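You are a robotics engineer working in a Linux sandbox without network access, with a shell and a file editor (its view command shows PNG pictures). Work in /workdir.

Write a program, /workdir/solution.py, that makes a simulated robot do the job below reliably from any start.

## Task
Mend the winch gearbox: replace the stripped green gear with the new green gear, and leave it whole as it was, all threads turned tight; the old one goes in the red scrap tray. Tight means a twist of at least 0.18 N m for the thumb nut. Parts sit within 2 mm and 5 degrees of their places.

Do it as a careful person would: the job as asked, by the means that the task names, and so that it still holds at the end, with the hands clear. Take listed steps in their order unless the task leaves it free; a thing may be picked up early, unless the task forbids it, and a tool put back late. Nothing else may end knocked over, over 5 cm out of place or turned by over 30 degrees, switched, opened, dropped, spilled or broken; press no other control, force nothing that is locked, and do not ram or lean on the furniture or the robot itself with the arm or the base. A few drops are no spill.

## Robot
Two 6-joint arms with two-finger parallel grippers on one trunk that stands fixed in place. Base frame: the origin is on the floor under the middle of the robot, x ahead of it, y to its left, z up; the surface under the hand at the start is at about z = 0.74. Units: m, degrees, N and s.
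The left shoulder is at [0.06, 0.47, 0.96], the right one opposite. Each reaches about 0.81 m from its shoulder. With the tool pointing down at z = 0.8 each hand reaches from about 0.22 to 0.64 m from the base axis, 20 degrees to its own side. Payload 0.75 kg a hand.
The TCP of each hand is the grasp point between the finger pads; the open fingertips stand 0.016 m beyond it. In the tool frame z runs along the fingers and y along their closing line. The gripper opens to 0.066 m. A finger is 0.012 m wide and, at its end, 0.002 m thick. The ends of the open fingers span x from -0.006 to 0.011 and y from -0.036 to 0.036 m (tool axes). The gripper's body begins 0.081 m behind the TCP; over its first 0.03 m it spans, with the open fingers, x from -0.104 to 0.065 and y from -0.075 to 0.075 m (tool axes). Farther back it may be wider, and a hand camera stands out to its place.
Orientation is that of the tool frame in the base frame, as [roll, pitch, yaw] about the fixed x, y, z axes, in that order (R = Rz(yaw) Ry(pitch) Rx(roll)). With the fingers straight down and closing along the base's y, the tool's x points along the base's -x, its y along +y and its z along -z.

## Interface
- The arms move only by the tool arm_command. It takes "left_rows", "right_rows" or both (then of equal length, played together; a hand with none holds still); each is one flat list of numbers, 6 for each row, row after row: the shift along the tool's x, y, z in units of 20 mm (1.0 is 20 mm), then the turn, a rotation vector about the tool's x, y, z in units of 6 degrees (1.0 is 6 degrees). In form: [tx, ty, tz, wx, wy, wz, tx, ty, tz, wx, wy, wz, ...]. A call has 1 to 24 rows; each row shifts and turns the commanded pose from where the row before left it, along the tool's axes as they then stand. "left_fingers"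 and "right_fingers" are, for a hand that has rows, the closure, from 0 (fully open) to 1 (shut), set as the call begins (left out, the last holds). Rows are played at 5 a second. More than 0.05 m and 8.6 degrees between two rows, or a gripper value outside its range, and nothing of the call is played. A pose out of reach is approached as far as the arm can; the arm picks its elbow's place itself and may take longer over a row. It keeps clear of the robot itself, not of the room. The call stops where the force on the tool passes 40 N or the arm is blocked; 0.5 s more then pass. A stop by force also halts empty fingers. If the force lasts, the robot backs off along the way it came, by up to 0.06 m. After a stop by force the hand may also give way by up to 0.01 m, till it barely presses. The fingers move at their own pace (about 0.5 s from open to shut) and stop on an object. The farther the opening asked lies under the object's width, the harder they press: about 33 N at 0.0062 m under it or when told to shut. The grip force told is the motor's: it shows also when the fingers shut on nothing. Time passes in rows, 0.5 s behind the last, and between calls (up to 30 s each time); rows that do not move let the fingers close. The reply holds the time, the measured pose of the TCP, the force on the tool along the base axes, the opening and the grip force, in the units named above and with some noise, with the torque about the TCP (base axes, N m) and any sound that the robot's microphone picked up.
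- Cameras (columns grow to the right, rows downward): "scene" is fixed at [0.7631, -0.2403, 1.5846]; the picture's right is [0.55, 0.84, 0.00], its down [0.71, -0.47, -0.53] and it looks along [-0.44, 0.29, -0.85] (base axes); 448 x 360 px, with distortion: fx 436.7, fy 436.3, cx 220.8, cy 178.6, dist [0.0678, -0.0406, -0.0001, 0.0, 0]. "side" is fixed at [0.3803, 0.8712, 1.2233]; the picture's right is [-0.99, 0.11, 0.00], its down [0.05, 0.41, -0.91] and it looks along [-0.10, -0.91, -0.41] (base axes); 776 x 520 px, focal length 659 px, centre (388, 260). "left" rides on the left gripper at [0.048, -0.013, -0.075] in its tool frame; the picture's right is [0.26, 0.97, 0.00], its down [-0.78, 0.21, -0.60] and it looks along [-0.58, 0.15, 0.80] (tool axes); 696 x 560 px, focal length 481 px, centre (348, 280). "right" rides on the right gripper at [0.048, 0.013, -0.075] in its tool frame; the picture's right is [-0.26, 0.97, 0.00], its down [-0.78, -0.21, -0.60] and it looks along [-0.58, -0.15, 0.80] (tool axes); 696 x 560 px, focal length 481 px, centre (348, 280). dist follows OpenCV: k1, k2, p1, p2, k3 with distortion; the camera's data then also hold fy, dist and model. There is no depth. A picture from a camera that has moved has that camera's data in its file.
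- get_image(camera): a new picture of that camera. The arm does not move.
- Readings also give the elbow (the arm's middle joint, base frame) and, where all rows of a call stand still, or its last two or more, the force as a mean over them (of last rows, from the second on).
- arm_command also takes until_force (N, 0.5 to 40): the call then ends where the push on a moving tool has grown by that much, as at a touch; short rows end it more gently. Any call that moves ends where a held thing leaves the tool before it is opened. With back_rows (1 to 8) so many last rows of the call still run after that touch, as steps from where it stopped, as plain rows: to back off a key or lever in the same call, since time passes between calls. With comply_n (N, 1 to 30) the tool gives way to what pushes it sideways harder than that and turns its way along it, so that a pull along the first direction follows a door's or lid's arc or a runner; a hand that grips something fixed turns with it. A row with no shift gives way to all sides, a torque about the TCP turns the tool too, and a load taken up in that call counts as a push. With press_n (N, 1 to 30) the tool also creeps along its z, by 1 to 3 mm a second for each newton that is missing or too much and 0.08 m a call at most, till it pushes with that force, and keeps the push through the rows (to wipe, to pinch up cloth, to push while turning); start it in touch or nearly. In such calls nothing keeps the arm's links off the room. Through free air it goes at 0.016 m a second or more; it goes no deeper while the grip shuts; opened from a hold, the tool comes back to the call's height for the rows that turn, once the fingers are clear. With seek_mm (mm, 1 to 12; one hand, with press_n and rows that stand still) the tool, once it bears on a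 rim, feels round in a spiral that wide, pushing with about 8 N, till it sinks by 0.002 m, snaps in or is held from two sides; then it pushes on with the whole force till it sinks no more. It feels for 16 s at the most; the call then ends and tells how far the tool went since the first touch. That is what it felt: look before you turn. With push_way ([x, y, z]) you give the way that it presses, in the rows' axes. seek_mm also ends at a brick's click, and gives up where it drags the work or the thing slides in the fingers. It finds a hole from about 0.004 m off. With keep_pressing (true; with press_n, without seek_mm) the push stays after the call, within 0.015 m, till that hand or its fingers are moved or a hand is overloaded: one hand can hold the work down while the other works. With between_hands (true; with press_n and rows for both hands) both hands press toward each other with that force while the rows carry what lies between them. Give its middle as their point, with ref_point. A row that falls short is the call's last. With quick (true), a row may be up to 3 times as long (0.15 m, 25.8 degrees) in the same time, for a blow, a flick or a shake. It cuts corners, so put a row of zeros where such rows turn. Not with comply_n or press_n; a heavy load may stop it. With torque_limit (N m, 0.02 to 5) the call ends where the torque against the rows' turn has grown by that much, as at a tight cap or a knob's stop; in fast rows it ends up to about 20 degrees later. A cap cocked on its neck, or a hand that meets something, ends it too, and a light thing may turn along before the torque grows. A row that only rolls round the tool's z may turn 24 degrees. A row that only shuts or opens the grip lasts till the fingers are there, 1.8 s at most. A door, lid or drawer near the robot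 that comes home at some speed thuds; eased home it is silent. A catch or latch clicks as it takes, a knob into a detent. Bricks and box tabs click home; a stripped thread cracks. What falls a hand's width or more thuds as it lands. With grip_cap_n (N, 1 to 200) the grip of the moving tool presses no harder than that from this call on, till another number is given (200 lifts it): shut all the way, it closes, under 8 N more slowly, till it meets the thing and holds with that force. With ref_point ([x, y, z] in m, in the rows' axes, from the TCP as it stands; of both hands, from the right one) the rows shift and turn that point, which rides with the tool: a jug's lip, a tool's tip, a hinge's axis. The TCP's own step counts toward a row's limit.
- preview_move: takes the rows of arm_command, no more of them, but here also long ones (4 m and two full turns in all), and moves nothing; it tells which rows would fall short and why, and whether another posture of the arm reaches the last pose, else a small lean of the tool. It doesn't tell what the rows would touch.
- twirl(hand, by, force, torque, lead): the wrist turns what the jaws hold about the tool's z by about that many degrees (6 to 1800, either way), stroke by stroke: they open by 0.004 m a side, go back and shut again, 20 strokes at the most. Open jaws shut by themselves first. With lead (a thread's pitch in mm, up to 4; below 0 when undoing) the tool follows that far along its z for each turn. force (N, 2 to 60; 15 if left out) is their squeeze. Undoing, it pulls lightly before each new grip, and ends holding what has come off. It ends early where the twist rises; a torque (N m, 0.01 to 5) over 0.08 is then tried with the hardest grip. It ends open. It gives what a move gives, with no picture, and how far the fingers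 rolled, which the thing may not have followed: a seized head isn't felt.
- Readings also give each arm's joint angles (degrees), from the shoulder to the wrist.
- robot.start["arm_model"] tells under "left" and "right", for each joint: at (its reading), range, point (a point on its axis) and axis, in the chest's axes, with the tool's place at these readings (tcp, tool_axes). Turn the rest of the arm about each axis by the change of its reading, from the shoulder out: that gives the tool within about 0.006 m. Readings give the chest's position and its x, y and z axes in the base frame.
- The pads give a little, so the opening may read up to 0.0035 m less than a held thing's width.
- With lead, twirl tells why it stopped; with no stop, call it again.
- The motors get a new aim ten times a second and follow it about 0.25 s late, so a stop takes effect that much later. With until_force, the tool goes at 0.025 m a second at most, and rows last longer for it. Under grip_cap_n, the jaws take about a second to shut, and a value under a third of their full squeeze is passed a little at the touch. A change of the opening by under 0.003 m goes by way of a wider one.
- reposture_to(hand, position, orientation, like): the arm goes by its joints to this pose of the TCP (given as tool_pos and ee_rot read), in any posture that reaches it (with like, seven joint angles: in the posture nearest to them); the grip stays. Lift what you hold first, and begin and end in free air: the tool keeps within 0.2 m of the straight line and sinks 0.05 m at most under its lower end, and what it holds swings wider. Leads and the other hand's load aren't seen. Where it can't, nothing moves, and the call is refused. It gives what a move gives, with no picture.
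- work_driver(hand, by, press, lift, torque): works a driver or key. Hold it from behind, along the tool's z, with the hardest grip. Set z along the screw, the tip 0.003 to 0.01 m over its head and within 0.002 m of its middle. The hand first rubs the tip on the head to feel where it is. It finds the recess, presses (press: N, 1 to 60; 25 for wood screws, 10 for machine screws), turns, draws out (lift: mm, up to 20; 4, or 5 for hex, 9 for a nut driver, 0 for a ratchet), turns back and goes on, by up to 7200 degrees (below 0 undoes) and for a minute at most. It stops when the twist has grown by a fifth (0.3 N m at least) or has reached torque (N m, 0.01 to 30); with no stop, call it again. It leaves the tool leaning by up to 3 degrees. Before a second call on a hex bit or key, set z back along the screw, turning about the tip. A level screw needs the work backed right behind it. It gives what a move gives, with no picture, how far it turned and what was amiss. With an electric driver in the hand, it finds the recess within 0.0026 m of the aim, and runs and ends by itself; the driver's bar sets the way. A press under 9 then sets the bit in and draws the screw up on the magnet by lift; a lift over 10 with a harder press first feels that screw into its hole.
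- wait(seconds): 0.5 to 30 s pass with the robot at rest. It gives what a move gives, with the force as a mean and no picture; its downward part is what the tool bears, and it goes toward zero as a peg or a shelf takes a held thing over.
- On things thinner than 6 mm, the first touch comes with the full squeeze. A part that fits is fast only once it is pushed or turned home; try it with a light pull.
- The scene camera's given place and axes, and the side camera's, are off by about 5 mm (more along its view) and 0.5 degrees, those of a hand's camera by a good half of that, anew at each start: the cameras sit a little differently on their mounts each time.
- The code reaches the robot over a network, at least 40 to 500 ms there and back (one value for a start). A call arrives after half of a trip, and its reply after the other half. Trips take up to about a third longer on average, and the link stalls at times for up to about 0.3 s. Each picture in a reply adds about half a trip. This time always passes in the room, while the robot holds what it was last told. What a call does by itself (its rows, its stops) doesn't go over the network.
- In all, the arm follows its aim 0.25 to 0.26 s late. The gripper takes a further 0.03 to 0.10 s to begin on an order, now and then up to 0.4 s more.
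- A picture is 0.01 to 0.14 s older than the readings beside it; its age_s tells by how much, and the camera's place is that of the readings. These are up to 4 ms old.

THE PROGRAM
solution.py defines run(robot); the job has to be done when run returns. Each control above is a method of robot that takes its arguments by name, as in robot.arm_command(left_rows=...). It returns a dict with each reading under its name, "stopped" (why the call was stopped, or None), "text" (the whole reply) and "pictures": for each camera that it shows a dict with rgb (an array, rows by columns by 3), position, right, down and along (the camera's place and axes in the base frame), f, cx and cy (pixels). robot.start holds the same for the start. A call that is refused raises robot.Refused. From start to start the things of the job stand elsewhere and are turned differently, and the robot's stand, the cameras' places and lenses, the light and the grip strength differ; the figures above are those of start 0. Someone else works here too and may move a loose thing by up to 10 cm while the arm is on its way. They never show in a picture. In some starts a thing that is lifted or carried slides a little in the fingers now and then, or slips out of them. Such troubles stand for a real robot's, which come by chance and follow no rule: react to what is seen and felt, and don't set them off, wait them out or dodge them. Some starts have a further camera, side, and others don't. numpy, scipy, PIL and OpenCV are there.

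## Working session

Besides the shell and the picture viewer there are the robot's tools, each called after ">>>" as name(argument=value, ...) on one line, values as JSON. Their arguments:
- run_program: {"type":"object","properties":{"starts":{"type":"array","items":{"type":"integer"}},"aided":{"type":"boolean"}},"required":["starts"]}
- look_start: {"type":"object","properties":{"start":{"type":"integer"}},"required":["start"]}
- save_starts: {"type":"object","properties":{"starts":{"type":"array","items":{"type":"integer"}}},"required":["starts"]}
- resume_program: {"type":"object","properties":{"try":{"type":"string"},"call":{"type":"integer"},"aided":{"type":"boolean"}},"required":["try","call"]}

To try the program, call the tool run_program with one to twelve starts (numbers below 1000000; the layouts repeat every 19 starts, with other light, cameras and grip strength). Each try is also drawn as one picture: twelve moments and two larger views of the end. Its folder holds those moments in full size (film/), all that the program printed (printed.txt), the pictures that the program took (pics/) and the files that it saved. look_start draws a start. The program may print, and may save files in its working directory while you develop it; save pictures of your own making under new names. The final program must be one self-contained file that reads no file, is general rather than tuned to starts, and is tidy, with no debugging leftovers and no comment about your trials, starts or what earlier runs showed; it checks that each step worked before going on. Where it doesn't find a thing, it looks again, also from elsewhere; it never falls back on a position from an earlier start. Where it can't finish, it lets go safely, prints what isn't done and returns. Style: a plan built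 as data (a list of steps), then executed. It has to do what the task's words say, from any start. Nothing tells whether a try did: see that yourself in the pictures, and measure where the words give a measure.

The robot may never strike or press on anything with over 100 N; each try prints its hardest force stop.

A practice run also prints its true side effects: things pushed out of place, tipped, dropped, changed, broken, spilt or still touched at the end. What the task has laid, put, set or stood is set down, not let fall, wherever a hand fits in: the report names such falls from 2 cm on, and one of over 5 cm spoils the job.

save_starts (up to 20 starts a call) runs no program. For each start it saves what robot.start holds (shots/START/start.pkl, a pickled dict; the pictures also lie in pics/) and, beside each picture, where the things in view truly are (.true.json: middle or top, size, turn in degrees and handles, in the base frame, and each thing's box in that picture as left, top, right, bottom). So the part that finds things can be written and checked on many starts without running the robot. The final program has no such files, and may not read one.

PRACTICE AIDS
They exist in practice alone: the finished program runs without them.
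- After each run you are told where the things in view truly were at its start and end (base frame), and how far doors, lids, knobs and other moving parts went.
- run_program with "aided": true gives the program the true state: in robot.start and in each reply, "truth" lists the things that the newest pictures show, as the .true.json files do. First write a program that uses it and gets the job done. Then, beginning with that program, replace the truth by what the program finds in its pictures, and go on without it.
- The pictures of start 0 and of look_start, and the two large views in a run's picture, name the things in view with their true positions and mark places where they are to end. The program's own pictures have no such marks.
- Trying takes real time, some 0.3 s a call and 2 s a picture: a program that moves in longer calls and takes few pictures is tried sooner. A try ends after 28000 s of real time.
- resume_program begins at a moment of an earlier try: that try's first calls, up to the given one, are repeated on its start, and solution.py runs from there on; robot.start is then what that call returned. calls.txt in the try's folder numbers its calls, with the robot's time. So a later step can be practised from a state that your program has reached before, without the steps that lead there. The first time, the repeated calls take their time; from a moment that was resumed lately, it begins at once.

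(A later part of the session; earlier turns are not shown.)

>>> run_program(starts=[3006,3007,3008,3009,3010,3011,3012,3013,3014,3015,3016,3017], aided=false)

```text
start 3006: the program ran to its end; ended at 1387 s after 746 calls; force stops 0; side effects: none; picture: runs/039_start3006/film.png
truly, at the start (base frame, m): gearbox case middle [0.479, -0.094, 0.786], turned -97.0 degrees; orange gear middle [0.481, -0.076, 0.795], turned -97.0 degrees; green gear middle [0.461, 0.157, 0.765], turned 129.0 degrees; blue drum gear middle [0.472, -0.148, 0.804], turned -97.0 degrees; bridge bar middle [0.479, -0.094, 0.822], turned -97.0 degrees; thumb nut middle [0.492, 0.005, 0.832], turned -97.0 degrees; thumb nut middle [0.466, -0.194, 0.832], turned -97.0 degrees; stripped green gear middle [0.479, -0.113, 0.8], turned -97.0 degrees; winch scrap top [0.466, -0.357, 0.744], turned -81.0 degrees; peg board middle [0.447, 0.209, 0.752], turned -85.0 degrees; red scrap tray middle [0.466, -0.357, 0.755], turned -81.0 degrees; twenty-four-tooth gear middle [0.63, 0.07, 0.747], turned -50.0 degrees; thirty-six-tooth gear middle [0.63, 0.011, 0.747], turned -78.0 degrees; forty-tooth gear middle [0.63, 0.129, 0.747], turned -126.0 degrees; gears tray middle [0.66, 0.07, 0.76], turned -90.0 degrees; forty-tooth gear middle [0.69, 0.07, 0.747], turned -95.0 degrees
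truly, at the end (base frame, m): gearbox case middle [0.469, -0.089, 0.786], turned -97.0 degrees; orange gear middle [0.471, -0.071, 0.795], turned -96.0 degrees; green gear middle [0.467, -0.107, 0.8], turned 94.0 degrees; blue drum gear middle [0.462, -0.143, 0.804], turned -100.0 degrees; bridge bar middle [0.469, -0.089, 0.822], turned -97.0 degrees; thumb nut middle [0.482, 0.01, 0.832], turned 167.0 degrees; thumb nut middle [0.456, -0.188, 0.832], turned 172.0 degrees; stripped green gear middle [0.471, -0.359, 0.761], turned -111.0 degrees; winch scrap top [0.466, -0.357, 0.744], turned -81.0 degrees; red scrap tray middle [0.466, -0.357, 0.755], turned -81.0 degrees; peg board middle [0.447, 0.209, 0.752], turned -85.0 degrees; thirty-six-tooth gear middle [0.64, -0.39, 0.743], turned -90.0 degrees; nine-hole beam middle [0.61, -0.31, 0.745], turned -28.0 degrees; generator crank middle [0.713, -0.55, 0.823], turned to -0.0 degrees (shut 0.0, open 360.0)
truly, parts that move: generator crank turns from 0 (shut) to 360 (open) degrees: -0 at the start, -0 to -0 on the way, -0 at the end; main mouse second button slides from 0 (shut) to 1 (open) mm: -0 at the start, -0 to -0 on the way, -0 at the end; main mouse main button slides from 0 (shut) to 1 (open) mm: -0 at the start, -0 to -0 on the way, -0 at the end; main mouse wheel turns from 0 (shut) to 360 (open) degrees: -0 at the start, -0 to -0 on the way, -0 at the end; tower power button slides from 0 (shut) to 2 (open) mm: -0 at the start, -0 to -0 on the way, -0 at the end; top drawer slides from 0 (shut) to 380 (open) mm: 0 at the start, 0 to 0 on the way, 0 at the end
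fit the new gear: the new gear is no longer where it was
The gearbox is mended.

start 3007: the program ran to its end; ended at 872 s after 500 calls; force stops 0; side effects: none; picture: runs/039_start3007/film.png
truly, at the start (base frame, m): gearbox case middle [0.342, 0.054, 0.786], turned -43.0 degrees; orange gear middle [0.329, 0.067, 0.795], turned -43.0 degrees; green gear middle [0.352, 0.279, 0.767], turned -117.0 degrees; blue drum gear middle [0.382, 0.017, 0.804], turned -43.0 degrees; bridge bar middle [0.342, 0.054, 0.822], turned -43.0 degrees; thumb nut middle [0.269, 0.123, 0.832], turned -43.0 degrees; thumb nut middle [0.415, -0.014, 0.832], turned -43.0 degrees; stripped green gear middle [0.357, 0.043, 0.8], turned -43.0 degrees; winch scrap top [0.317, -0.166, 0.744], turned 50.0 degrees; peg board middle [0.392, 0.236, 0.752], turned -90.0 degrees; red scrap tray middle [0.317, -0.166, 0.755], turned 50.0 degrees; forty-tooth gear middle [0.53, 0.179, 0.747], turned -126.0 degrees; twenty-four-tooth gear middle [0.53, 0.12, 0.747], turned -50.0 degrees; fifteen-hole beam middle [0.528, 0.334, 0.749], turned -88.0 degrees; gears tray middle [0.56, 0.12, 0.76], turned -90.0 degrees; thirty-six-tooth gear middle [0.53, 0.061, 0.747], turned -78.0 degrees
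truly, at the end (base frame, m): gearbox case middle [0.339, 0.056, 0.786], turned -47.0 degrees; orange gear middle [0.327, 0.069, 0.795], turned -45.0 degrees; green gear middle [0.351, 0.043, 0.8], turned -160.0 degrees; blue drum gear middle [0.376, 0.016, 0.804], turned -45.0 degrees; bridge bar middle [0.339, 0.055, 0.822], turned -47.0 degrees; thumb nut middle [0.27, 0.128, 0.832], turned -132.0 degrees; thumb nut middle [0.408, -0.017, 0.832], turned -123.0 degrees; stripped green gear middle [0.321, -0.162, 0.761], turned -56.0 degrees; winch scrap top [0.317, -0.166, 0.744], turned 50.0 degrees; main mouse middle [0.366, 0.624, 0.761], turned -48.0 degrees; memory stick middle [0.484, 0.434, 0.744], turned -70.0 degrees; hard mouse pad middle [0.337, 0.643, 0.741], turned -87.0 degrees; generator crank middle [0.613, -0.5, 0.823], turned to -0.0 degrees (shut 0.0, open 360.0); generator pinion middle [0.623, -0.535, 0.84], turned to 0.0 degrees (shut 0.0, open 360.0); peg board middle [0.392, 0.236, 0.752], turned -90.0 degrees; fifteen-hole beam middle [0.528, 0.334, 0.749], turned -88.0 degrees
truly, parts that move: generator crank turns from 0 (shut) to 360 (open) degrees: -0 at the start, -0 to -0 on the way, -0 at the end; generator pinion turns from 0 (shut) to 360 (open) degrees: 0 at the start, 0 to 0 on the way, 0 at the end; tower power button slides from 0 (shut) to 2 (open) mm: -0 at the start, -0 to -0 on the way, -0 at the end; top drawer slides from 0 (shut) to 380 (open) mm: 0 at the start, 0 to 0 on the way, 0 at the end; main mouse main button slides from 0 (shut) to 1 (open) mm: -0 at the start, -0 to -0 on the way, -0 at the end
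The gearbox is mended.

start 3008: the program ran to its end; ended at 873 s after 480 calls; force stops 0; side effects: none; picture: runs/039_start3008/film.png
truly, at the start (base frame, m): gearbox case middle [0.36, -0.056, 0.786], turned -92.0 degrees; orange gear middle [0.361, -0.038, 0.795], turned -92.0 degrees; green gear middle [0.443, 0.155, 0.757], turned 9.0 degrees; blue drum gear middle [0.359, -0.111, 0.804], turned -92.0 degrees; bridge bar middle [0.36, -0.056, 0.822], turned -92.0 degrees; thumb nut middle [0.363, 0.044, 0.832], turned -92.0 degrees; thumb nut middle [0.358, -0.156, 0.832], turned -92.0 degrees; stripped green gear middle [0.362, -0.075, 0.8], turned -92.0 degrees; winch scrap top [0.37, -0.293, 0.744], turned -122.0 degrees; thirty-six-tooth gear middle [0.58, 0.061, 0.747], turned -78.0 degrees; red scrap tray middle [0.37, -0.293, 0.755], turned -122.0 degrees; peg board middle [0.406, 0.292, 0.752], turned -64.0 degrees; twenty-four-tooth gear middle [0.58, 0.12, 0.747], turned -50.0 degrees; forty-tooth gear middle [0.58, 0.179, 0.747], turned -126.0 degrees; gears tray middle [0.61, 0.12, 0.76], turned -90.0 degrees; model wheel middle [0.594, -0.1, 0.755], turned -58.0 degrees
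truly, at the end (base frame, m): gearbox case middle [0.355, -0.057, 0.786], turned -95.0 degrees; orange gear middle [0.357, -0.038, 0.795], turned -93.0 degrees; green gear middle [0.354, -0.075, 0.8], turned -1.0 degrees; blue drum gear middle [0.35, -0.111, 0.804], turned -102.0 degrees; bridge bar middle [0.355, -0.057, 0.822], turned -96.0 degrees; thumb nut middle [0.365, 0.043, 0.832], turned 180.0 degrees; thumb nut middle [0.345, -0.156, 0.832], turned 163.0 degrees; stripped green gear middle [0.374, -0.294, 0.761], turned -123.0 degrees; winch scrap top [0.37, -0.293, 0.744], turned -122.0 degrees; main mouse middle [0.416, 0.624, 0.761], turned -48.0 degrees; red scrap tray middle [0.37, -0.293, 0.755], turned -122.0 degrees; main mouse second button middle [0.446, 0.631, 0.767], slid to -0.0 (shut 0.0, open 0.001); main mouse wheel middle [0.437, 0.643, 0.767], turned to -0.0 degrees (shut 0.0, open 360.0); hard mouse pad middle [0.387, 0.643, 0.741], turned -87.0 degrees; peg board middle [0.406, 0.292, 0.752], turned -64.0 degrees; memory stick middle [0.534, 0.434, 0.744], turned -70.0 degrees
truly, parts that move: main mouse second button slides from 0 (shut) to 1 (open) mm: -0 at the start, -0 to -0 on the way, -0 at the end; main mouse wheel turns from 0 (shut) to 360 (open) degrees: -0 at the start, -0 to -0 on the way, -0 at the end; generator crank turns from 0 (shut) to 360 (open) degrees: -0 at the start, -0 to -0 on the way, -0 at the end; generator pinion turns from 0 (shut) to 360 (open) degrees: 0 at the start, 0 to 0 on the way, 0 at the end; main mouse main button slides from 0 (shut) to 1 (open) mm: -0 at the start, -0 to -0 on the way, -0 at the end; tower power button slides from 0 (shut) to 2 (open) mm: -0 at the start, -0 to -0 on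 the way, -0 at the end; top drawer slides from 0 (shut) to 380 (open) mm: 0 at the start, 0 to 0 on the way, 0 at the end
fit the bridge bar: the bridge bar is no longer where it was
The gearbox is mended.

start 3009: the program ran to its end; ended at 839 s after 480 calls; force stops 0; side effects: none; picture: runs/039_start3009/film.png
truly, at the start (base frame, m): gearbox case middle [0.288, -0.021, 0.786], turned -89.0 degrees; orange gear middle [0.288, -0.003, 0.795], turned -89.0 degrees; green gear middle [0.431, 0.13, 0.757], turned -106.0 degrees; blue drum gear middle [0.289, -0.075, 0.804], turned -89.0 degrees; bridge bar middle [0.288, -0.021, 0.822], turned -89.0 degrees; thumb nut middle [0.286, 0.079, 0.832], turned -89.0 degrees; thumb nut middle [0.29, -0.121, 0.832], turned -89.0 degrees; stripped green gear middle [0.291, -0.039, 0.8], turned -89.0 degrees; winch scrap top [0.365, -0.288, 0.744], turned -81.0 degrees; red scrap tray middle [0.365, -0.288, 0.755], turned -81.0 degrees; nine-hole beam middle [0.51, -0.26, 0.745], turned -28.0 degrees; model wheel middle [0.544, -0.1, 0.755], turned -58.0 degrees; wheels tray middle [0.57, -0.1, 0.76], turned -90.0 degrees; model wheel middle [0.596, -0.16, 0.755], turned -62.0 degrees; thirty-six-tooth gear middle [0.54, -0.34, 0.743], turned -90.0 degrees; peg board middle [0.316, 0.253, 0.752], turned -92.0 degrees
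truly, at the end (base frame, m): gearbox case middle [0.283, -0.019, 0.786], turned -90.0 degrees; orange gear middle [0.283, 0.0, 0.795], turned -91.0 degrees; green gear middle [0.283, -0.037, 0.8], turned -119.0 degrees; blue drum gear middle [0.283, -0.073, 0.804], turned -92.0 degrees; bridge bar middle [0.283, -0.019, 0.822], turned -90.0 degrees; thumb nut middle [0.283, 0.081, 0.832], turned -178.0 degrees; thumb nut middle [0.282, -0.119, 0.832], turned -180.0 degrees; stripped green gear middle [0.37, -0.288, 0.761], turned -112.0 degrees; winch scrap top [0.365, -0.288, 0.744], turned -81.0 degrees; main mouse middle [0.366, 0.624, 0.761], turned -48.0 degrees; main mouse second button middle [0.396, 0.631, 0.767], slid to -0.0 (shut 0.0, open 0.001); hard mouse pad middle [0.337, 0.643, 0.741], turned -87.0 degrees; red scrap tray middle [0.365, -0.288, 0.755], turned -81.0 degrees; memory stick middle [0.484, 0.434, 0.744], turned -70.0 degrees; peg board middle [0.316, 0.253, 0.752], turned -92.0 degrees; generator crank middle [0.613, -0.5, 0.823], turned to -0.0 degrees (shut 0.0, open 360.0)
truly, parts that move: main mouse second button slides from 0 (shut) to 1 (open) mm: -0 at the start, -0 to -0 on the way, -0 at the end; generator crank turns from 0 (shut) to 360 (open) degrees: -0 at the start, -0 to -0 on the way, -0 at the end; generator pinion turns from 0 (shut) to 360 (open) degrees: 0 at the start, 0 to 0 on the way, 0 at the end; tower power button slides from 0 (shut) to 2 (open) mm: -0 at the start, -0 to -0 on the way, -0 at the end
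fit the bridge bar: the left hand was stopped
The gearbox is mended.

start 3010: the program ran to its end; ended at 975 s after 504 calls; force stops 0; side effects: none; picture: runs/039_start3010/film.png
truly, at the start (base frame, m): gearbox case middle [0.356, -0.125, 0.786], turned -131.0 degrees; orange gear middle [0.368, -0.111, 0.795], turned -131.0 degrees; green gear middle [0.377, 0.172, 0.77], turned -94.0 degrees; blue drum gear middle [0.321, -0.166, 0.804], turned -131.0 degrees; bridge bar middle [0.356, -0.125, 0.822], turned -131.0 degrees; thumb nut middle [0.422, -0.049, 0.832], turned -131.0 degrees; thumb nut middle [0.291, -0.2, 0.832], turned -131.0 degrees; stripped green gear middle [0.346, -0.14, 0.8], turned -131.0 degrees; winch scrap top [0.354, -0.342, 0.744], turned -62.0 degrees; peg board middle [0.32, 0.131, 0.752], turned -68.0 degrees; twenty-four-tooth gear middle [0.53, 0.02, 0.747], turned -50.0 degrees; thirty-six-tooth gear middle [0.53, -0.039, 0.747], turned -78.0 degrees; forty-tooth gear middle [0.53, 0.079, 0.747], turned -126.0 degrees; red scrap tray middle [0.354, -0.342, 0.755], turned -62.0 degrees; gears tray middle [0.56, 0.02, 0.76], turned -90.0 degrees; nine-hole beam middle [0.51, -0.36, 0.745], turned -28.0 degrees
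truly, at the end (base frame, m): gearbox case middle [0.352, -0.128, 0.786], turned -132.0 degrees; orange gear middle [0.364, -0.115, 0.795], turned -130.0 degrees; green gear middle [0.34, -0.142, 0.8], turned -121.0 degrees; blue drum gear middle [0.316, -0.169, 0.804], turned -134.0 degrees; bridge bar middle [0.352, -0.128, 0.822], turned -132.0 degrees; thumb nut middle [0.418, -0.054, 0.832], turned 124.0 degrees; thumb nut middle [0.286, -0.203, 0.832], turned 131.0 degrees; stripped green gear middle [0.356, -0.343, 0.761], turned -153.0 degrees; winch scrap top [0.354, -0.342, 0.744], turned -62.0 degrees; programming lead plug middle [0.481, 0.569, 0.968], turned -90.0 degrees; main mouse second button middle [0.396, 0.531, 0.767], slid to -0.0 (shut 0.0, open 0.001); main mouse middle [0.366, 0.524, 0.761], turned -48.0 degrees; hard mouse pad middle [0.337, 0.543, 0.741], turned -87.0 degrees; red scrap tray middle [0.354, -0.342, 0.755], turned -62.0 degrees; memory stick middle [0.484, 0.334, 0.744], turned -70.0 degrees; nine-hole beam middle [0.51, -0.36, 0.745], turned -28.0 degrees
truly, parts that move: main mouse second button slides from 0 (shut) to 1 (open) mm: -0 at the start, -0 to -0 on the way, -0 at the end; main mouse wheel turns from 0 (shut) to 360 (open) degrees: -0 at the start, -0 to -0 on the way, -0 at the end; main mouse main button slides from 0 (shut) to 1 (open) mm: -0 at the start, -0 to -0 on the way, -0 at the end; tower power button slides from 0 (shut) to 2 (open) mm: -0 at the start, -0 to -0 on the way, -0 at the end; generator crank turns from 0 (shut) to 360 (open) degrees: -0 at the start, -0 to -0 on the way, -0 at the end; generator pinion turns from 0 (shut) to 360 (open) degrees: 0 at the start, 0 to 0 on the way,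 0 at the end; top drawer slides from 0 (shut) to 380 (open) mm: 0 at the start, 0 to 0 on the way, 0 at the end
The gearbox is mended.

start 3011: the program ran to its end; ended at 928 s after 500 calls; force stops 1, the hardest at 40 N; side effects: none; picture: runs/039_start3011/film.png
truly, at the start (base frame, m): gearbox case middle [0.379, -0.157, 0.786], turned -101.0 degrees; orange gear middle [0.383, -0.139, 0.795], turned -101.0 degrees; green gear middle [0.385, 0.178, 0.764], turned -152.0 degrees; blue drum gear middle [0.369, -0.21, 0.804], turned -101.0 degrees; bridge bar middle [0.379, -0.157, 0.822], turned -101.0 degrees; thumb nut middle [0.398, -0.058, 0.832], turned -101.0 degrees; thumb nut middle [0.361, -0.255, 0.832], turned -101.0 degrees; stripped green gear middle [0.378, -0.175, 0.8], turned -101.0 degrees; winch scrap top [0.41, -0.366, 0.744], turned -83.0 degrees; red scrap tray middle [0.41, -0.366, 0.755], turned -83.0 degrees; peg board middle [0.418, 0.126, 0.752], turned -83.0 degrees; nine-hole beam middle [0.56, -0.36, 0.745], turned -28.0 degrees; thirty-six-tooth gear middle [0.59, -0.44, 0.743], turned -90.0 degrees; generator crank middle [0.663, -0.6, 0.823], turned to -0.0 degrees (shut 0.0, open 360.0); model wheel middle [0.594, -0.2, 0.755], turned -58.0 degrees; twenty-four-tooth gear middle [0.58, 0.02, 0.747], turned -50.0 degrees
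truly, at the end (base frame, m): gearbox case middle [0.368, -0.156, 0.786], turned -100.0 degrees; orange gear middle [0.372, -0.138, 0.795], turned -98.0 degrees; green gear middle [0.365, -0.174, 0.8], turned 62.0 degrees; blue drum gear middle [0.358, -0.209, 0.804], turned -106.0 degrees; bridge bar middle [0.368, -0.156, 0.822], turned -101.0 degrees; thumb nut middle [0.387, -0.058, 0.832], turned 176.0 degrees; thumb nut middle [0.35, -0.254, 0.832], turned 172.0 degrees; stripped green gear middle [0.414, -0.368, 0.761], turned -130.0 degrees; winch scrap top [0.41, -0.366, 0.744], turned -83.0 degrees; red scrap tray middle [0.41, -0.366, 0.755], turned -83.0 degrees; memory stick middle [0.534, 0.334, 0.744], turned -70.0 degrees; nine-hole beam middle [0.56, -0.36, 0.745], turned -28.0 degrees; thirty-six-tooth gear middle [0.59, -0.44, 0.743], turned -90.0 degrees; generator crank middle [0.663, -0.6, 0.823], turned to -0.0 degrees (shut 0.0, open 360.0); generator pinion middle [0.673, -0.635, 0.84], turned to 0.0 degrees (shut 0.0, open 360.0); fifteen-hole beam middle [0.578, 0.234, 0.749], turned -88.0 degrees
truly, parts that move: generator crank turns from 0 (shut) to 360 (open) degrees: -0 at the start, -0 to -0 on the way, -0 at the end; main mouse wheel turns from 0 (shut) to 360 (open) degrees: -0 at the start, -0 to -0 on the way, -0 at the end; main mouse second button slides from 0 (shut) to 1 (open) mm: -0 at the start, -0 to -0 on the way, -0 at the end; top drawer slides from 0 (shut) to 380 (open) mm: 0 at the start, 0 to 0 on the way, 0 at the end; generator pinion turns from 0 (shut) to 360 (open) degrees: 0 at the start, 0 to 0 on the way, 0 at the end; main mouse main button slides from 0 (shut) to 1 (open) mm: -0 at the start, -0 to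 -0 on the way, -0 at the end; tower power button slides from 0 (shut) to 2 (open) mm: -0 at the start, -0 to -0 on the way, -0 at the end; middle drawer slides from 0 (shut) to 380 (open) mm: 0 at the start, 0 to 0 on the way, 0 at the end
fit the bridge bar: the fingers missed the bridge bar
The gearbox is mended.

start 3012: the program ran to its end; ended at 909 s after 527 calls; force stops 0; side effects: none; picture: runs/039_start3012/film.png
truly, at the start (base frame, m): gearbox case middle [0.464, 0.052, 0.786], turned -83.0 degrees; orange gear middle [0.462, 0.07, 0.795], turned -83.0 degrees; green gear middle [0.366, 0.369, 0.77], turned -13.0 degrees; blue drum gear middle [0.47, -0.002, 0.804], turned -83.0 degrees; bridge bar middle [0.464, 0.052, 0.822], turned -83.0 degrees; thumb nut middle [0.452, 0.151, 0.832], turned -83.0 degrees; thumb nut middle [0.476, -0.047, 0.832], turned -83.0 degrees; stripped green gear middle [0.468, 0.034, 0.8], turned -83.0 degrees; winch scrap top [0.366, -0.189, 0.744], turned -77.0 degrees; red scrap tray middle [0.366, -0.189, 0.755], turned -77.0 degrees; peg board middle [0.358, 0.356, 0.752], turned -86.0 degrees; thirty-six-tooth gear middle [0.58, 0.161, 0.747], turned -78.0 degrees; twenty-four-tooth gear middle [0.58, 0.22, 0.747], turned -50.0 degrees; forty-tooth gear middle [0.58, 0.279, 0.747], turned -126.0 degrees; gears tray middle [0.61, 0.22, 0.76], turned -90.0 degrees; nine-hole beam middle [0.56, -0.16, 0.745], turned -28.0 degrees
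truly, at the end (base frame, m): gearbox case middle [0.455, 0.049, 0.786], turned -85.0 degrees; orange gear middle [0.454, 0.067, 0.795], turned -84.0 degrees; green gear middle [0.457, 0.031, 0.8], turned 175.0 degrees; blue drum gear middle [0.46, -0.005, 0.804], turned -146.0 degrees; bridge bar middle [0.456, 0.049, 0.822], turned -85.0 degrees; thumb nut middle [0.447, 0.149, 0.832], turned 174.0 degrees; thumb nut middle [0.464, -0.051, 0.832], turned -162.0 degrees; stripped green gear middle [0.367, -0.193, 0.761], turned -125.0 degrees; winch scrap top [0.366, -0.189, 0.744], turned -77.0 degrees; peg board middle [0.358, 0.356, 0.752], turned -86.0 degrees; memory stick middle [0.534, 0.534, 0.744], turned -70.0 degrees; main mouse middle [0.416, 0.724, 0.761], turned -48.0 degrees; fifteen-hole beam middle [0.578, 0.434, 0.749], turned -88.0 degrees; rubber stamp middle [0.58, -0.6, 0.779], turned -90.0 degrees; hard mouse pad middle [0.387, 0.743, 0.741], turned -87.0 degrees; red scrap tray middle [0.366, -0.189, 0.755], turned -77.0 degrees
truly, parts that move: generator crank turns from 0 (shut) to 360 (open) degrees: -0 at the start, -0 to -0 on the way, -0 at the end; main mouse second button slides from 0 (shut) to 1 (open) mm: -0 at the start, -0 to -0 on the way, -0 at the end; main mouse wheel turns from 0 (shut) to 360 (open) degrees: -0 at the start, -0 to -0 on the way, -0 at the end; top drawer slides from 0 (shut) to 380 (open) mm: 0 at the start, 0 to 0 on the way, 0 at the end
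scrap the stripped gear: the stripped gear is no longer where it was
The gearbox is mended.

start 3013: the program ran to its end; ended at 921 s after 520 calls; force stops 0; side effects: none; picture: runs/039_start3013/film.png
truly, at the start (base frame, m): gearbox case middle [0.413, -0.05, 0.786], turned -110.0 degrees; orange gear middle [0.419, -0.033, 0.795], turned -110.0 degrees; green gear middle [0.341, 0.271, 0.767], turned 122.0 degrees; blue drum gear middle [0.394, -0.101, 0.804], turned -110.0 degrees; bridge bar middle [0.413, -0.05, 0.822], turned -110.0 degrees; thumb nut middle [0.446, 0.044, 0.832], turned -110.0 degrees; thumb nut middle [0.379, -0.144, 0.832], turned -110.0 degrees; stripped green gear middle [0.409, -0.068, 0.8], turned -110.0 degrees; winch scrap top [0.479, -0.28, 0.744], turned -87.0 degrees; red scrap tray middle [0.479, -0.28, 0.755], turned -87.0 degrees; nine-hole beam middle [0.61, -0.26, 0.745], turned -28.0 degrees; peg board middle [0.425, 0.29, 0.752], turned -100.0 degrees; model wheel middle [0.644, -0.1, 0.755], turned -58.0 degrees; thirty-six-tooth gear middle [0.64, -0.34, 0.743], turned -90.0 degrees; wheels tray middle [0.67, -0.1, 0.76], turned -90.0 degrees; model wheel middle [0.696, -0.16, 0.755], turned -62.0 degrees
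truly, at the end (base frame, m): gearbox case middle [0.397, -0.053, 0.786], turned -111.0 degrees; orange gear middle [0.404, -0.036, 0.795], turned -109.0 degrees; green gear middle [0.391, -0.07, 0.8], turned 94.0 degrees; blue drum gear middle [0.378, -0.104, 0.804], turned -106.0 degrees; bridge bar middle [0.398, -0.053, 0.822], turned -111.0 degrees; thumb nut middle [0.432, 0.04, 0.832], turned 167.0 degrees; thumb nut middle [0.362, -0.147, 0.832], turned 154.0 degrees; stripped green gear middle [0.484, -0.281, 0.761], turned -148.0 degrees; winch scrap top [0.479, -0.28, 0.744], turned -87.0 degrees; eject button middle [0.591, 0.571, 1.014], slid to -0.0 (shut 0.0, open 0.002); main mouse middle [0.466, 0.624, 0.761], turned -48.0 degrees; programming lead plug middle [0.582, 0.669, 0.968], turned -90.0 degrees; hard mouse pad middle [0.437, 0.643, 0.741], turned -87.0 degrees; peg board middle [0.425, 0.29, 0.752], turned -100.0 degrees; main mouse second button middle [0.496, 0.631, 0.767], slid to -0.0 (shut 0.0, open 0.001); red scrap tray middle [0.479, -0.28, 0.755], turned -87.0 degrees
truly, parts that move: eject button slides from 0 (shut) to 2 (open) mm: -0 at the start, -0 to -0 on the way, -0 at the end; main mouse second button slides from 0 (shut) to 1 (open) mm: -0 at the start, -0 to -0 on the way, -0 at the end; tower power button slides from 0 (shut) to 2 (open) mm: -0 at the start, -0 to -0 on the way, -0 at the end; generator crank turns from 0 (shut) to 360 (open) degrees: -0 at the start, -0 to -0 on the way, -0 at the end; main mouse main button slides from 0 (shut) to 1 (open) mm: -0 at the start, -0 to -0 on the way, -0 at the end; main mouse wheel turns from 0 (shut) to 360 (open) degrees: -0 at the start, -0 to -0 on the way, -0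 at the end; top drawer slides from 0 (shut) to 380 (open) mm: 0 at the start, 0 to 0 on the way, 0 at the end
fit the new gear: the new gear is no longer where it was
screw on the motor-end nut: the motor-end nut does not catch its thread
The gearbox is mended.

start 3014: the program ran to its end; ended at 864 s after 487 calls; force stops 0; side effects: none; picture: runs/039_start3014/film.png
truly, at the start (base frame, m): gearbox case middle [0.394, -0.121, 0.786], turned -91.0 degrees; orange gear middle [0.394, -0.103, 0.795], turned -91.0 degrees; green gear middle [0.364, 0.163, 0.77], turned -46.0 degrees; blue drum gear middle [0.393, -0.175, 0.804], turned -91.0 degrees; bridge bar middle [0.394, -0.121, 0.822], turned -91.0 degrees; thumb nut middle [0.395, -0.021, 0.832], turned -91.0 degrees; thumb nut middle [0.393, -0.221, 0.832], turned -91.0 degrees; stripped green gear middle [0.396, -0.139, 0.8], turned -91.0 degrees; winch scrap top [0.41, -0.373, 0.744], turned -81.0 degrees; red scrap tray middle [0.41, -0.373, 0.755], turned -81.0 degrees; nine-hole beam middle [0.56, -0.31, 0.745], turned -28.0 degrees; thirty-six-tooth gear middle [0.59, -0.39, 0.743], turned -90.0 degrees; model wheel middle [0.594, -0.15, 0.755], turned -58.0 degrees; model wheel middle [0.646, -0.21, 0.755], turned -62.0 degrees; peg board middle [0.421, 0.204, 0.752], turned -81.0 degrees; wheels tray middle [0.62, -0.15, 0.76], turned -90.0 degrees
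truly, at the end (base frame, m): gearbox case middle [0.383, -0.122, 0.786], turned -91.0 degrees; orange gear middle [0.383, -0.103, 0.795], turned -90.0 degrees; green gear middle [0.383, -0.14, 0.8], turned -24.0 degrees; blue drum gear middle [0.382, -0.176, 0.804], turned -89.0 degrees; bridge bar middle [0.383, -0.122, 0.822], turned -91.0 degrees; thumb nut middle [0.385, -0.022, 0.832], turned -179.0 degrees; thumb nut middle [0.382, -0.222, 0.832], turned 175.0 degrees; stripped green gear middle [0.414, -0.376, 0.761], turned -113.0 degrees; winch scrap top [0.41, -0.373, 0.744], turned -81.0 degrees; programming lead plug middle [0.531, 0.619, 0.968], turned -90.0 degrees; red scrap tray middle [0.41, -0.373, 0.755], turned -81.0 degrees; main mouse middle [0.416, 0.574, 0.761], turned -48.0 degrees; main mouse second button middle [0.446, 0.581, 0.767], slid to -0.0 (shut 0.0, open 0.001); hard mouse pad middle [0.387, 0.593, 0.741], turned -87.0 degrees; memory stick middle [0.534, 0.384, 0.744], turned -70.0 degrees; thirty-six-tooth gear middle [0.59, -0.39, 0.743], turned -90.0 degrees
truly, parts that move: main mouse second button slides from 0 (shut) to 1 (open) mm: -0 at the start, -0 to -0 on the way, -0 at the end; main mouse wheel turns from 0 (shut) to 360 (open) degrees: -0 at the start, -0 to -0 on the way, -0 at the end; main mouse main button slides from 0 (shut) to 1 (open) mm: -0 at the start, -0 to -0 on the way, -0 at the end; tower power button slides from 0 (shut) to 2 (open) mm: -0 at the start, -0 to -0 on the way, -0 at the end; top drawer slides from 0 (shut) to 380 (open) mm: 0 at the start, 0 to 0 on the way, 0 at the end
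screw on the motor-end nut: the motor-end nut does not catch its thread
The gearbox is mended.

start 3015: the program ran to its end; ended at 939 s after 476 calls; force stops 0; side effects: none; picture: runs/039_start3015/film.png
truly, at the start (base frame, m): gearbox case middle [0.368, 0.026, 0.786], turned -131.0 degrees; orange gear middle [0.379, 0.04, 0.795], turned -131.0 degrees; green gear middle [0.342, 0.312, 0.765], turned 92.0 degrees; blue drum gear middle [0.332, -0.015, 0.804], turned -131.0 degrees; bridge bar middle [0.368, 0.026, 0.822], turned -131.0 degrees; thumb nut middle [0.433, 0.102, 0.832], turned -131.0 degrees; thumb nut middle [0.302, -0.049, 0.832], turned -131.0 degrees; stripped green gear middle [0.357, 0.011, 0.8], turned -131.0 degrees; winch scrap top [0.359, -0.26, 0.744], turned -106.0 degrees; peg board middle [0.374, 0.255, 0.752], turned -96.0 degrees; forty-tooth gear middle [0.53, 0.229, 0.747], turned -126.0 degrees; twenty-four-tooth gear middle [0.53, 0.17, 0.747], turned -50.0 degrees; red scrap tray middle [0.359, -0.26, 0.755], turned -106.0 degrees; thirty-six-tooth gear middle [0.53, 0.111, 0.747], turned -78.0 degrees; gears tray middle [0.56, 0.17, 0.76], turned -90.0 degrees; twenty-tooth gear middle [0.59, 0.229, 0.747], turned -111.0 degrees
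truly, at the end (base frame, m): gearbox case middle [0.36, 0.022, 0.786], turned -130.0 degrees; orange gear middle [0.372, 0.036, 0.795], turned -130.0 degrees; green gear middle [0.349, 0.008, 0.8], turned 63.0 degrees; blue drum gear middle [0.326, -0.02, 0.804], turned -147.0 degrees; bridge bar middle [0.36, 0.022, 0.822], turned -130.0 degrees; thumb nut middle [0.424, 0.099, 0.832], turned 134.0 degrees; thumb nut middle [0.297, -0.055, 0.832], turned 141.0 degrees; stripped green gear middle [0.361, -0.261, 0.761], turned -165.0 degrees; winch scrap top [0.359, -0.26, 0.744], turned -106.0 degrees; memory stick middle [0.484, 0.484, 0.744], turned -70.0 degrees; main mouse middle [0.366, 0.674, 0.761], turned -48.0 degrees; main mouse second button middle [0.396, 0.681, 0.767], slid to -0.0 (shut 0.0, open 0.001); red scrap tray middle [0.359, -0.26, 0.755], turned -106.0 degrees; peg board middle [0.374, 0.255, 0.752], turned -96.0 degrees; hard mouse pad middle [0.337, 0.693, 0.741], turned -87.0 degrees; fifteen-hole beam middle [0.528, 0.384, 0.749], turned -88.0 degrees
truly, parts that move: generator crank turns from 0 (shut) to 360 (open) degrees: -0 at the start, -0 to -0 on the way, -0 at the end; main mouse second button slides from 0 (shut) to 1 (open) mm: -0 at the start, -0 to -0 on the way, -0 at the end; tower power button slides from 0 (shut) to 2 (open) mm: -0 at the start, -0 to -0 on the way, -0 at the end
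The gearbox is mended.

start 3016: the program ran to its end; ended at 805 s after 467 calls; force stops 0; side effects: none; picture: runs/039_start3016/film.png
truly, at the start (base frame, m): gearbox case middle [0.27, 0.042, 0.786], turned -73.0 degrees; orange gear middle [0.265, 0.059, 0.795], turned -73.0 degrees; green gear middle [0.273, 0.233, 0.77], turned -105.0 degrees; blue drum gear middle [0.287, -0.01, 0.804], turned -73.0 degrees; bridge bar middle [0.27, 0.042, 0.822], turned -73.0 degrees; thumb nut middle [0.241, 0.138, 0.832], turned -73.0 degrees; thumb nut middle [0.3, -0.053, 0.832], turned -73.0 degrees; stripped green gear middle [0.278, 0.025, 0.8], turned -73.0 degrees; winch scrap top [0.343, -0.188, 0.744], turned 179.0 degrees; forty-tooth gear middle [0.48, 0.179, 0.747], turned -126.0 degrees; twenty-four-tooth gear middle [0.48, 0.12, 0.747], turned -50.0 degrees; peg board middle [0.266, 0.244, 0.752], turned -94.0 degrees; gears tray middle [0.51, 0.12, 0.76], turned -90.0 degrees; thirty-six-tooth gear middle [0.48, 0.061, 0.747], turned -78.0 degrees; twenty-tooth gear middle [0.54, 0.179, 0.747], turned -111.0 degrees; red scrap tray middle [0.343, -0.188, 0.755], turned 179.0 degrees
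truly, at the end (base frame, m): gearbox case middle [0.265, 0.043, 0.786], turned -74.0 degrees; orange gear middle [0.26, 0.061, 0.795], turned -72.0 degrees; green gear middle [0.27, 0.026, 0.8], turned -118.0 degrees; blue drum gear middle [0.281, -0.009, 0.804], turned -83.0 degrees; bridge bar middle [0.265, 0.043, 0.822], turned -74.0 degrees; thumb nut middle [0.237, 0.139, 0.832], turned -164.0 degrees; thumb nut middle [0.293, -0.053, 0.832], turned -160.0 degrees; stripped green gear middle [0.348, -0.187, 0.761], turned -93.0 degrees; winch scrap top [0.343, -0.188, 0.744], turned 179.0 degrees; main mouse second button middle [0.346, 0.631, 0.767], slid to -0.0 (shut 0.0, open 0.001); main mouse middle [0.316, 0.624, 0.761], turned -48.0 degrees; memory stick middle [0.434, 0.434, 0.744], turned -70.0 degrees; generator crank middle [0.563, -0.5, 0.823], turned to -0.0 degrees (shut 0.0, open 360.0); generator pinion middle [0.573, -0.535, 0.84], turned to 0.0 degrees (shut 0.0, open 360.0); hard mouse pad middle [0.287, 0.643, 0.741], turned -87.0 degrees; fifteen-hole beam middle [0.478, 0.334, 0.749], turned -88.0 degrees
truly, parts that move: main mouse second button slides from 0 (shut) to 1 (open) mm: -0 at the start, -0 to -0 on the way, -0 at the end; tower power button slides from 0 (shut) to 2 (open) mm: -0 at the start, -0 to -0 on the way, -0 at the end; main mouse wheel turns from 0 (shut) to 360 (open) degrees: -0 at the start, -0 to -0 on the way, -0 at the end; main mouse main button slides from 0 (shut) to 1 (open) mm: -0 at the start, -0 to -0 on the way, -0 at the end; generator crank turns from 0 (shut) to 360 (open) degrees: -0 at the start, -0 to -0 on the way, -0 at the end; generator pinion turns from 0 (shut) to 360 (open) degrees: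 0 at the start, 0 to 0 on the way, 0 at the end
The gearbox is mended.

start 3017: the program ran to its end; ended at 1418 s after 748 calls; force stops 0; side effects: none; picture: runs/039_start3017/film.png
truly, at the start (base frame, m): gearbox case middle [0.403, -0.068, 0.786], turned -134.0 degrees; orange gear middle [0.415, -0.054, 0.795], turned -134.0 degrees; green gear middle [0.352, 0.088, 0.769], turned -83.0 degrees; blue drum gear middle [0.365, -0.107, 0.804], turned -134.0 degrees; bridge bar middle [0.403, -0.068, 0.822], turned -134.0 degrees; thumb nut middle [0.472, 0.005, 0.832], turned -134.0 degrees; thumb nut middle [0.334, -0.14, 0.832], turned -134.0 degrees; stripped green gear middle [0.392, -0.082, 0.8], turned -134.0 degrees; winch scrap top [0.395, -0.274, 0.744], turned 103.0 degrees; peg board middle [0.38, 0.141, 0.752], turned -65.0 degrees; red scrap tray middle [0.395, -0.274, 0.755], turned 103.0 degrees; model wheel middle [0.594, -0.2, 0.755], turned -58.0 degrees; nine-hole beam middle [0.56, -0.36, 0.745], turned -28.0 degrees; forty-tooth gear middle [0.58, 0.079, 0.747], turned -126.0 degrees; wheels tray middle [0.62, -0.2, 0.76], turned -90.0 degrees; twenty-four-tooth gear middle [0.58, 0.02, 0.747], turned -50.0 degrees
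truly, at the end (base frame, m): gearbox case middle [0.402, -0.072, 0.786], turned -133.0 degrees; orange gear middle [0.414, -0.059, 0.795], turned -131.0 degrees; green gear middle [0.389, -0.085, 0.8], turned -93.0 degrees; blue drum gear middle [0.365, -0.112, 0.804], turned -133.0 degrees; bridge bar middle [0.401, -0.072, 0.822], turned -133.0 degrees; thumb nut middle [0.47, 0.002, 0.832], turned -131.0 degrees; thumb nut middle [0.334, -0.145, 0.832], turned 140.0 degrees; stripped green gear middle [0.396, -0.275, 0.761], turned -152.0 degrees; winch scrap top [0.395, -0.274, 0.744], turned 103.0 degrees; main mouse middle [0.416, 0.524, 0.761], turned -48.0 degrees; main mouse second button middle [0.446, 0.531, 0.767], slid to -0.0 (shut 0.0, open 0.001); hard mouse pad middle [0.387, 0.543, 0.741], turned -87.0 degrees; red scrap tray middle [0.395, -0.274, 0.755], turned 103.0 degrees; memory stick middle [0.534, 0.334, 0.744], turned -70.0 degrees; nine-hole beam middle [0.56, -0.36, 0.745], turned -28.0 degrees; thirty-six-tooth gear middle [0.59, -0.44, 0.743], turned -90.0 degrees
truly, parts that move: main mouse second button slides from 0 (shut) to 1 (open) mm: -0 at the start, -0 to -0 on the way, -0 at the end; main mouse wheel turns from 0 (shut) to 360 (open) degrees: -0 at the start, -0 to -0 on the way, -0 at the end; main mouse main button slides from 0 (shut) to 1 (open) mm: -0 at the start, -0 to -0 on the way, -0 at the end; tower power button slides from 0 (shut) to 2 (open) mm: -0 at the start, -0 to -0 on the way, -0 at the end; generator crank turns from 0 (shut) to 360 (open) degrees: -0 at the start, -0 to -0 on the way, -0 at the end; top drawer slides from 0 (shut) to 380 (open) mm: 0 at the start, 0 to 0 on the way, 0 at the end
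screw on the motor-end nut: the motor-end nut does not catch its thread
The gearbox is mended.
```

```bash
cd /workdir && cmp solution.py dev/final_v3.py && echo same && wc -l solution.py && python3 -m py_compile solution.py && ls runs | tail -15 && ls runs/039_start3011 runs/039_start3009
```

```text
same
2094 solution.py
038_start2018
038_start2029
038_start2037
039_start3006
039_start3007
039_start3008
039_start3009
039_start3010
039_start3011
039_start3012
039_start3013
039_start3014
039_start3015
039_start3016
039_start3017
runs/039_start3009:
calls.txt
film
film.png
pics
printed.txt
solution.py

runs/039_start3011:
calls.txt
film
film.png
pics
printed.txt
solution.py
```

```bash
cd /workdir && for s in 3009 3011; do echo "== $s"; cat runs/039_start$s/printed.txt | tail -40; done
```

```text
== 3009
fit the bridge bar: the left hand was stopped
The gearbox is mended.
== 3011
fit the bridge bar: the fingers missed the bridge bar
The gearbox is mended.
```

View /workdir/runs/039_start3011/film.png

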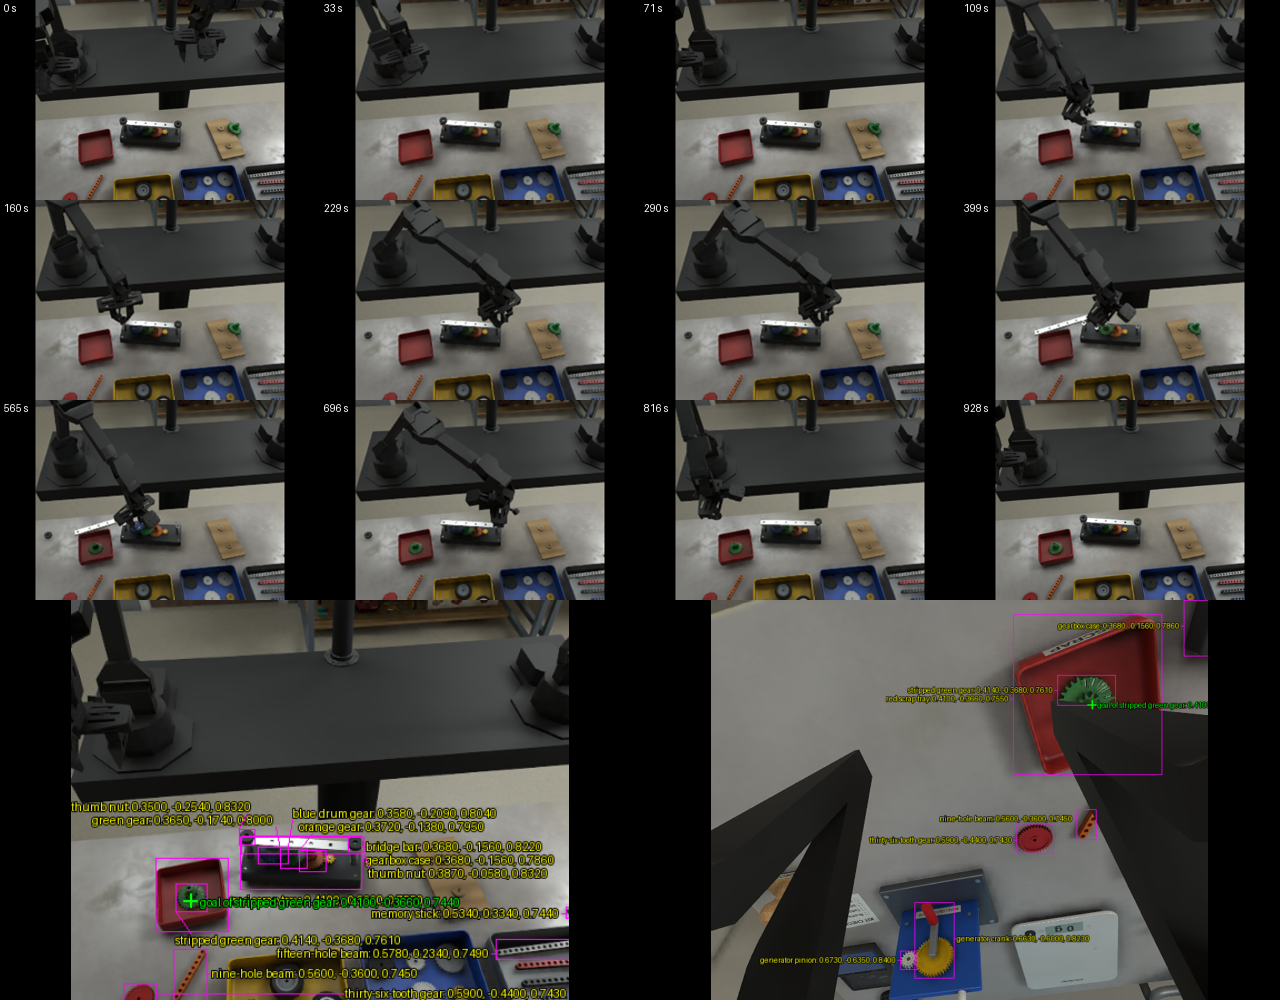

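View /workdir/runs/039_start3009/film.png

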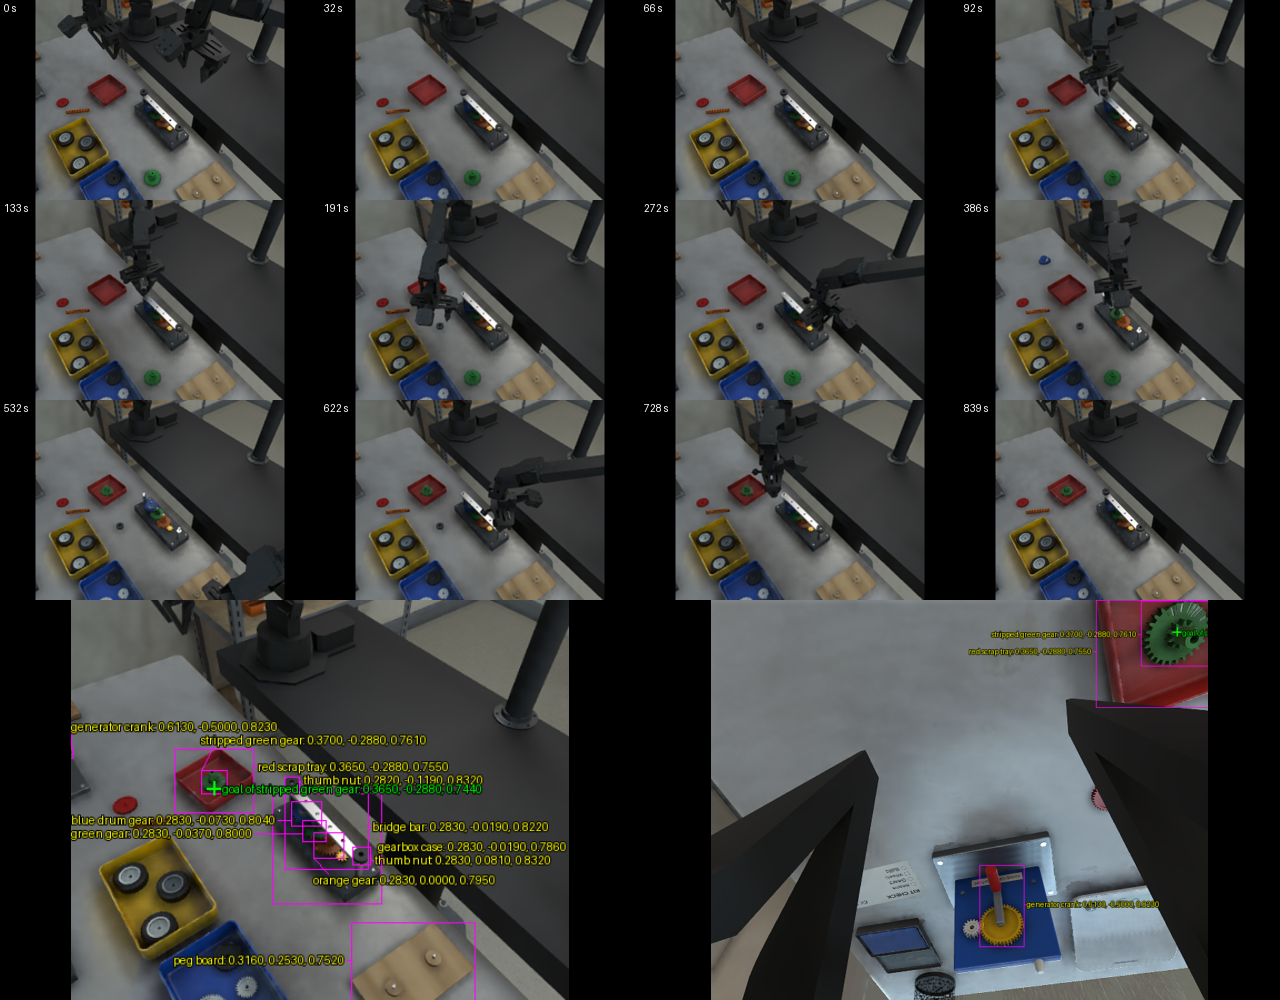

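```bash
cd /workdir && for s in $(seq 3006 3017); do cmp -s runs/039_start$s/solution.py solution.py && echo -n "$s same: "; tr '\n' '|' < runs/039_start$s/printed.txt; echo; done; grep -n -i -E "force|stop" runs/039_start3011/calls.txt | head -20
```

```text
3006 same: fit the new gear: the new gear is no longer where it was|The gearbox is mended.|
3007 same: The gearbox is mended.|
3008 same: fit the bridge bar: the bridge bar is no longer where it was|The gearbox is mended.|
3009 same: fit the bridge bar: the left hand was stopped|The gearbox is mended.|
3010 same: The gearbox is mended.|
3011 same: fit the bridge bar: the fingers missed the bridge bar|The gearbox is mended.|
3012 same: scrap the stripped gear: the stripped gear is no longer where it was|The gearbox is mended.|
3013 same: fit the new gear: the new gear is no longer where it was|screw on the motor-end nut: the motor-end nut does not catch its thread|The gearbox is mended.|
3014 same: screw on the motor-end nut: the motor-end nut does not catch its thread|The gearbox is mended.|
3015 same: The gearbox is mended.|
3016 same: The gearbox is mended.|
3017 same: screw on the motor-end nut: the motor-end nut does not catch its thread|The gearbox is mended.|
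```

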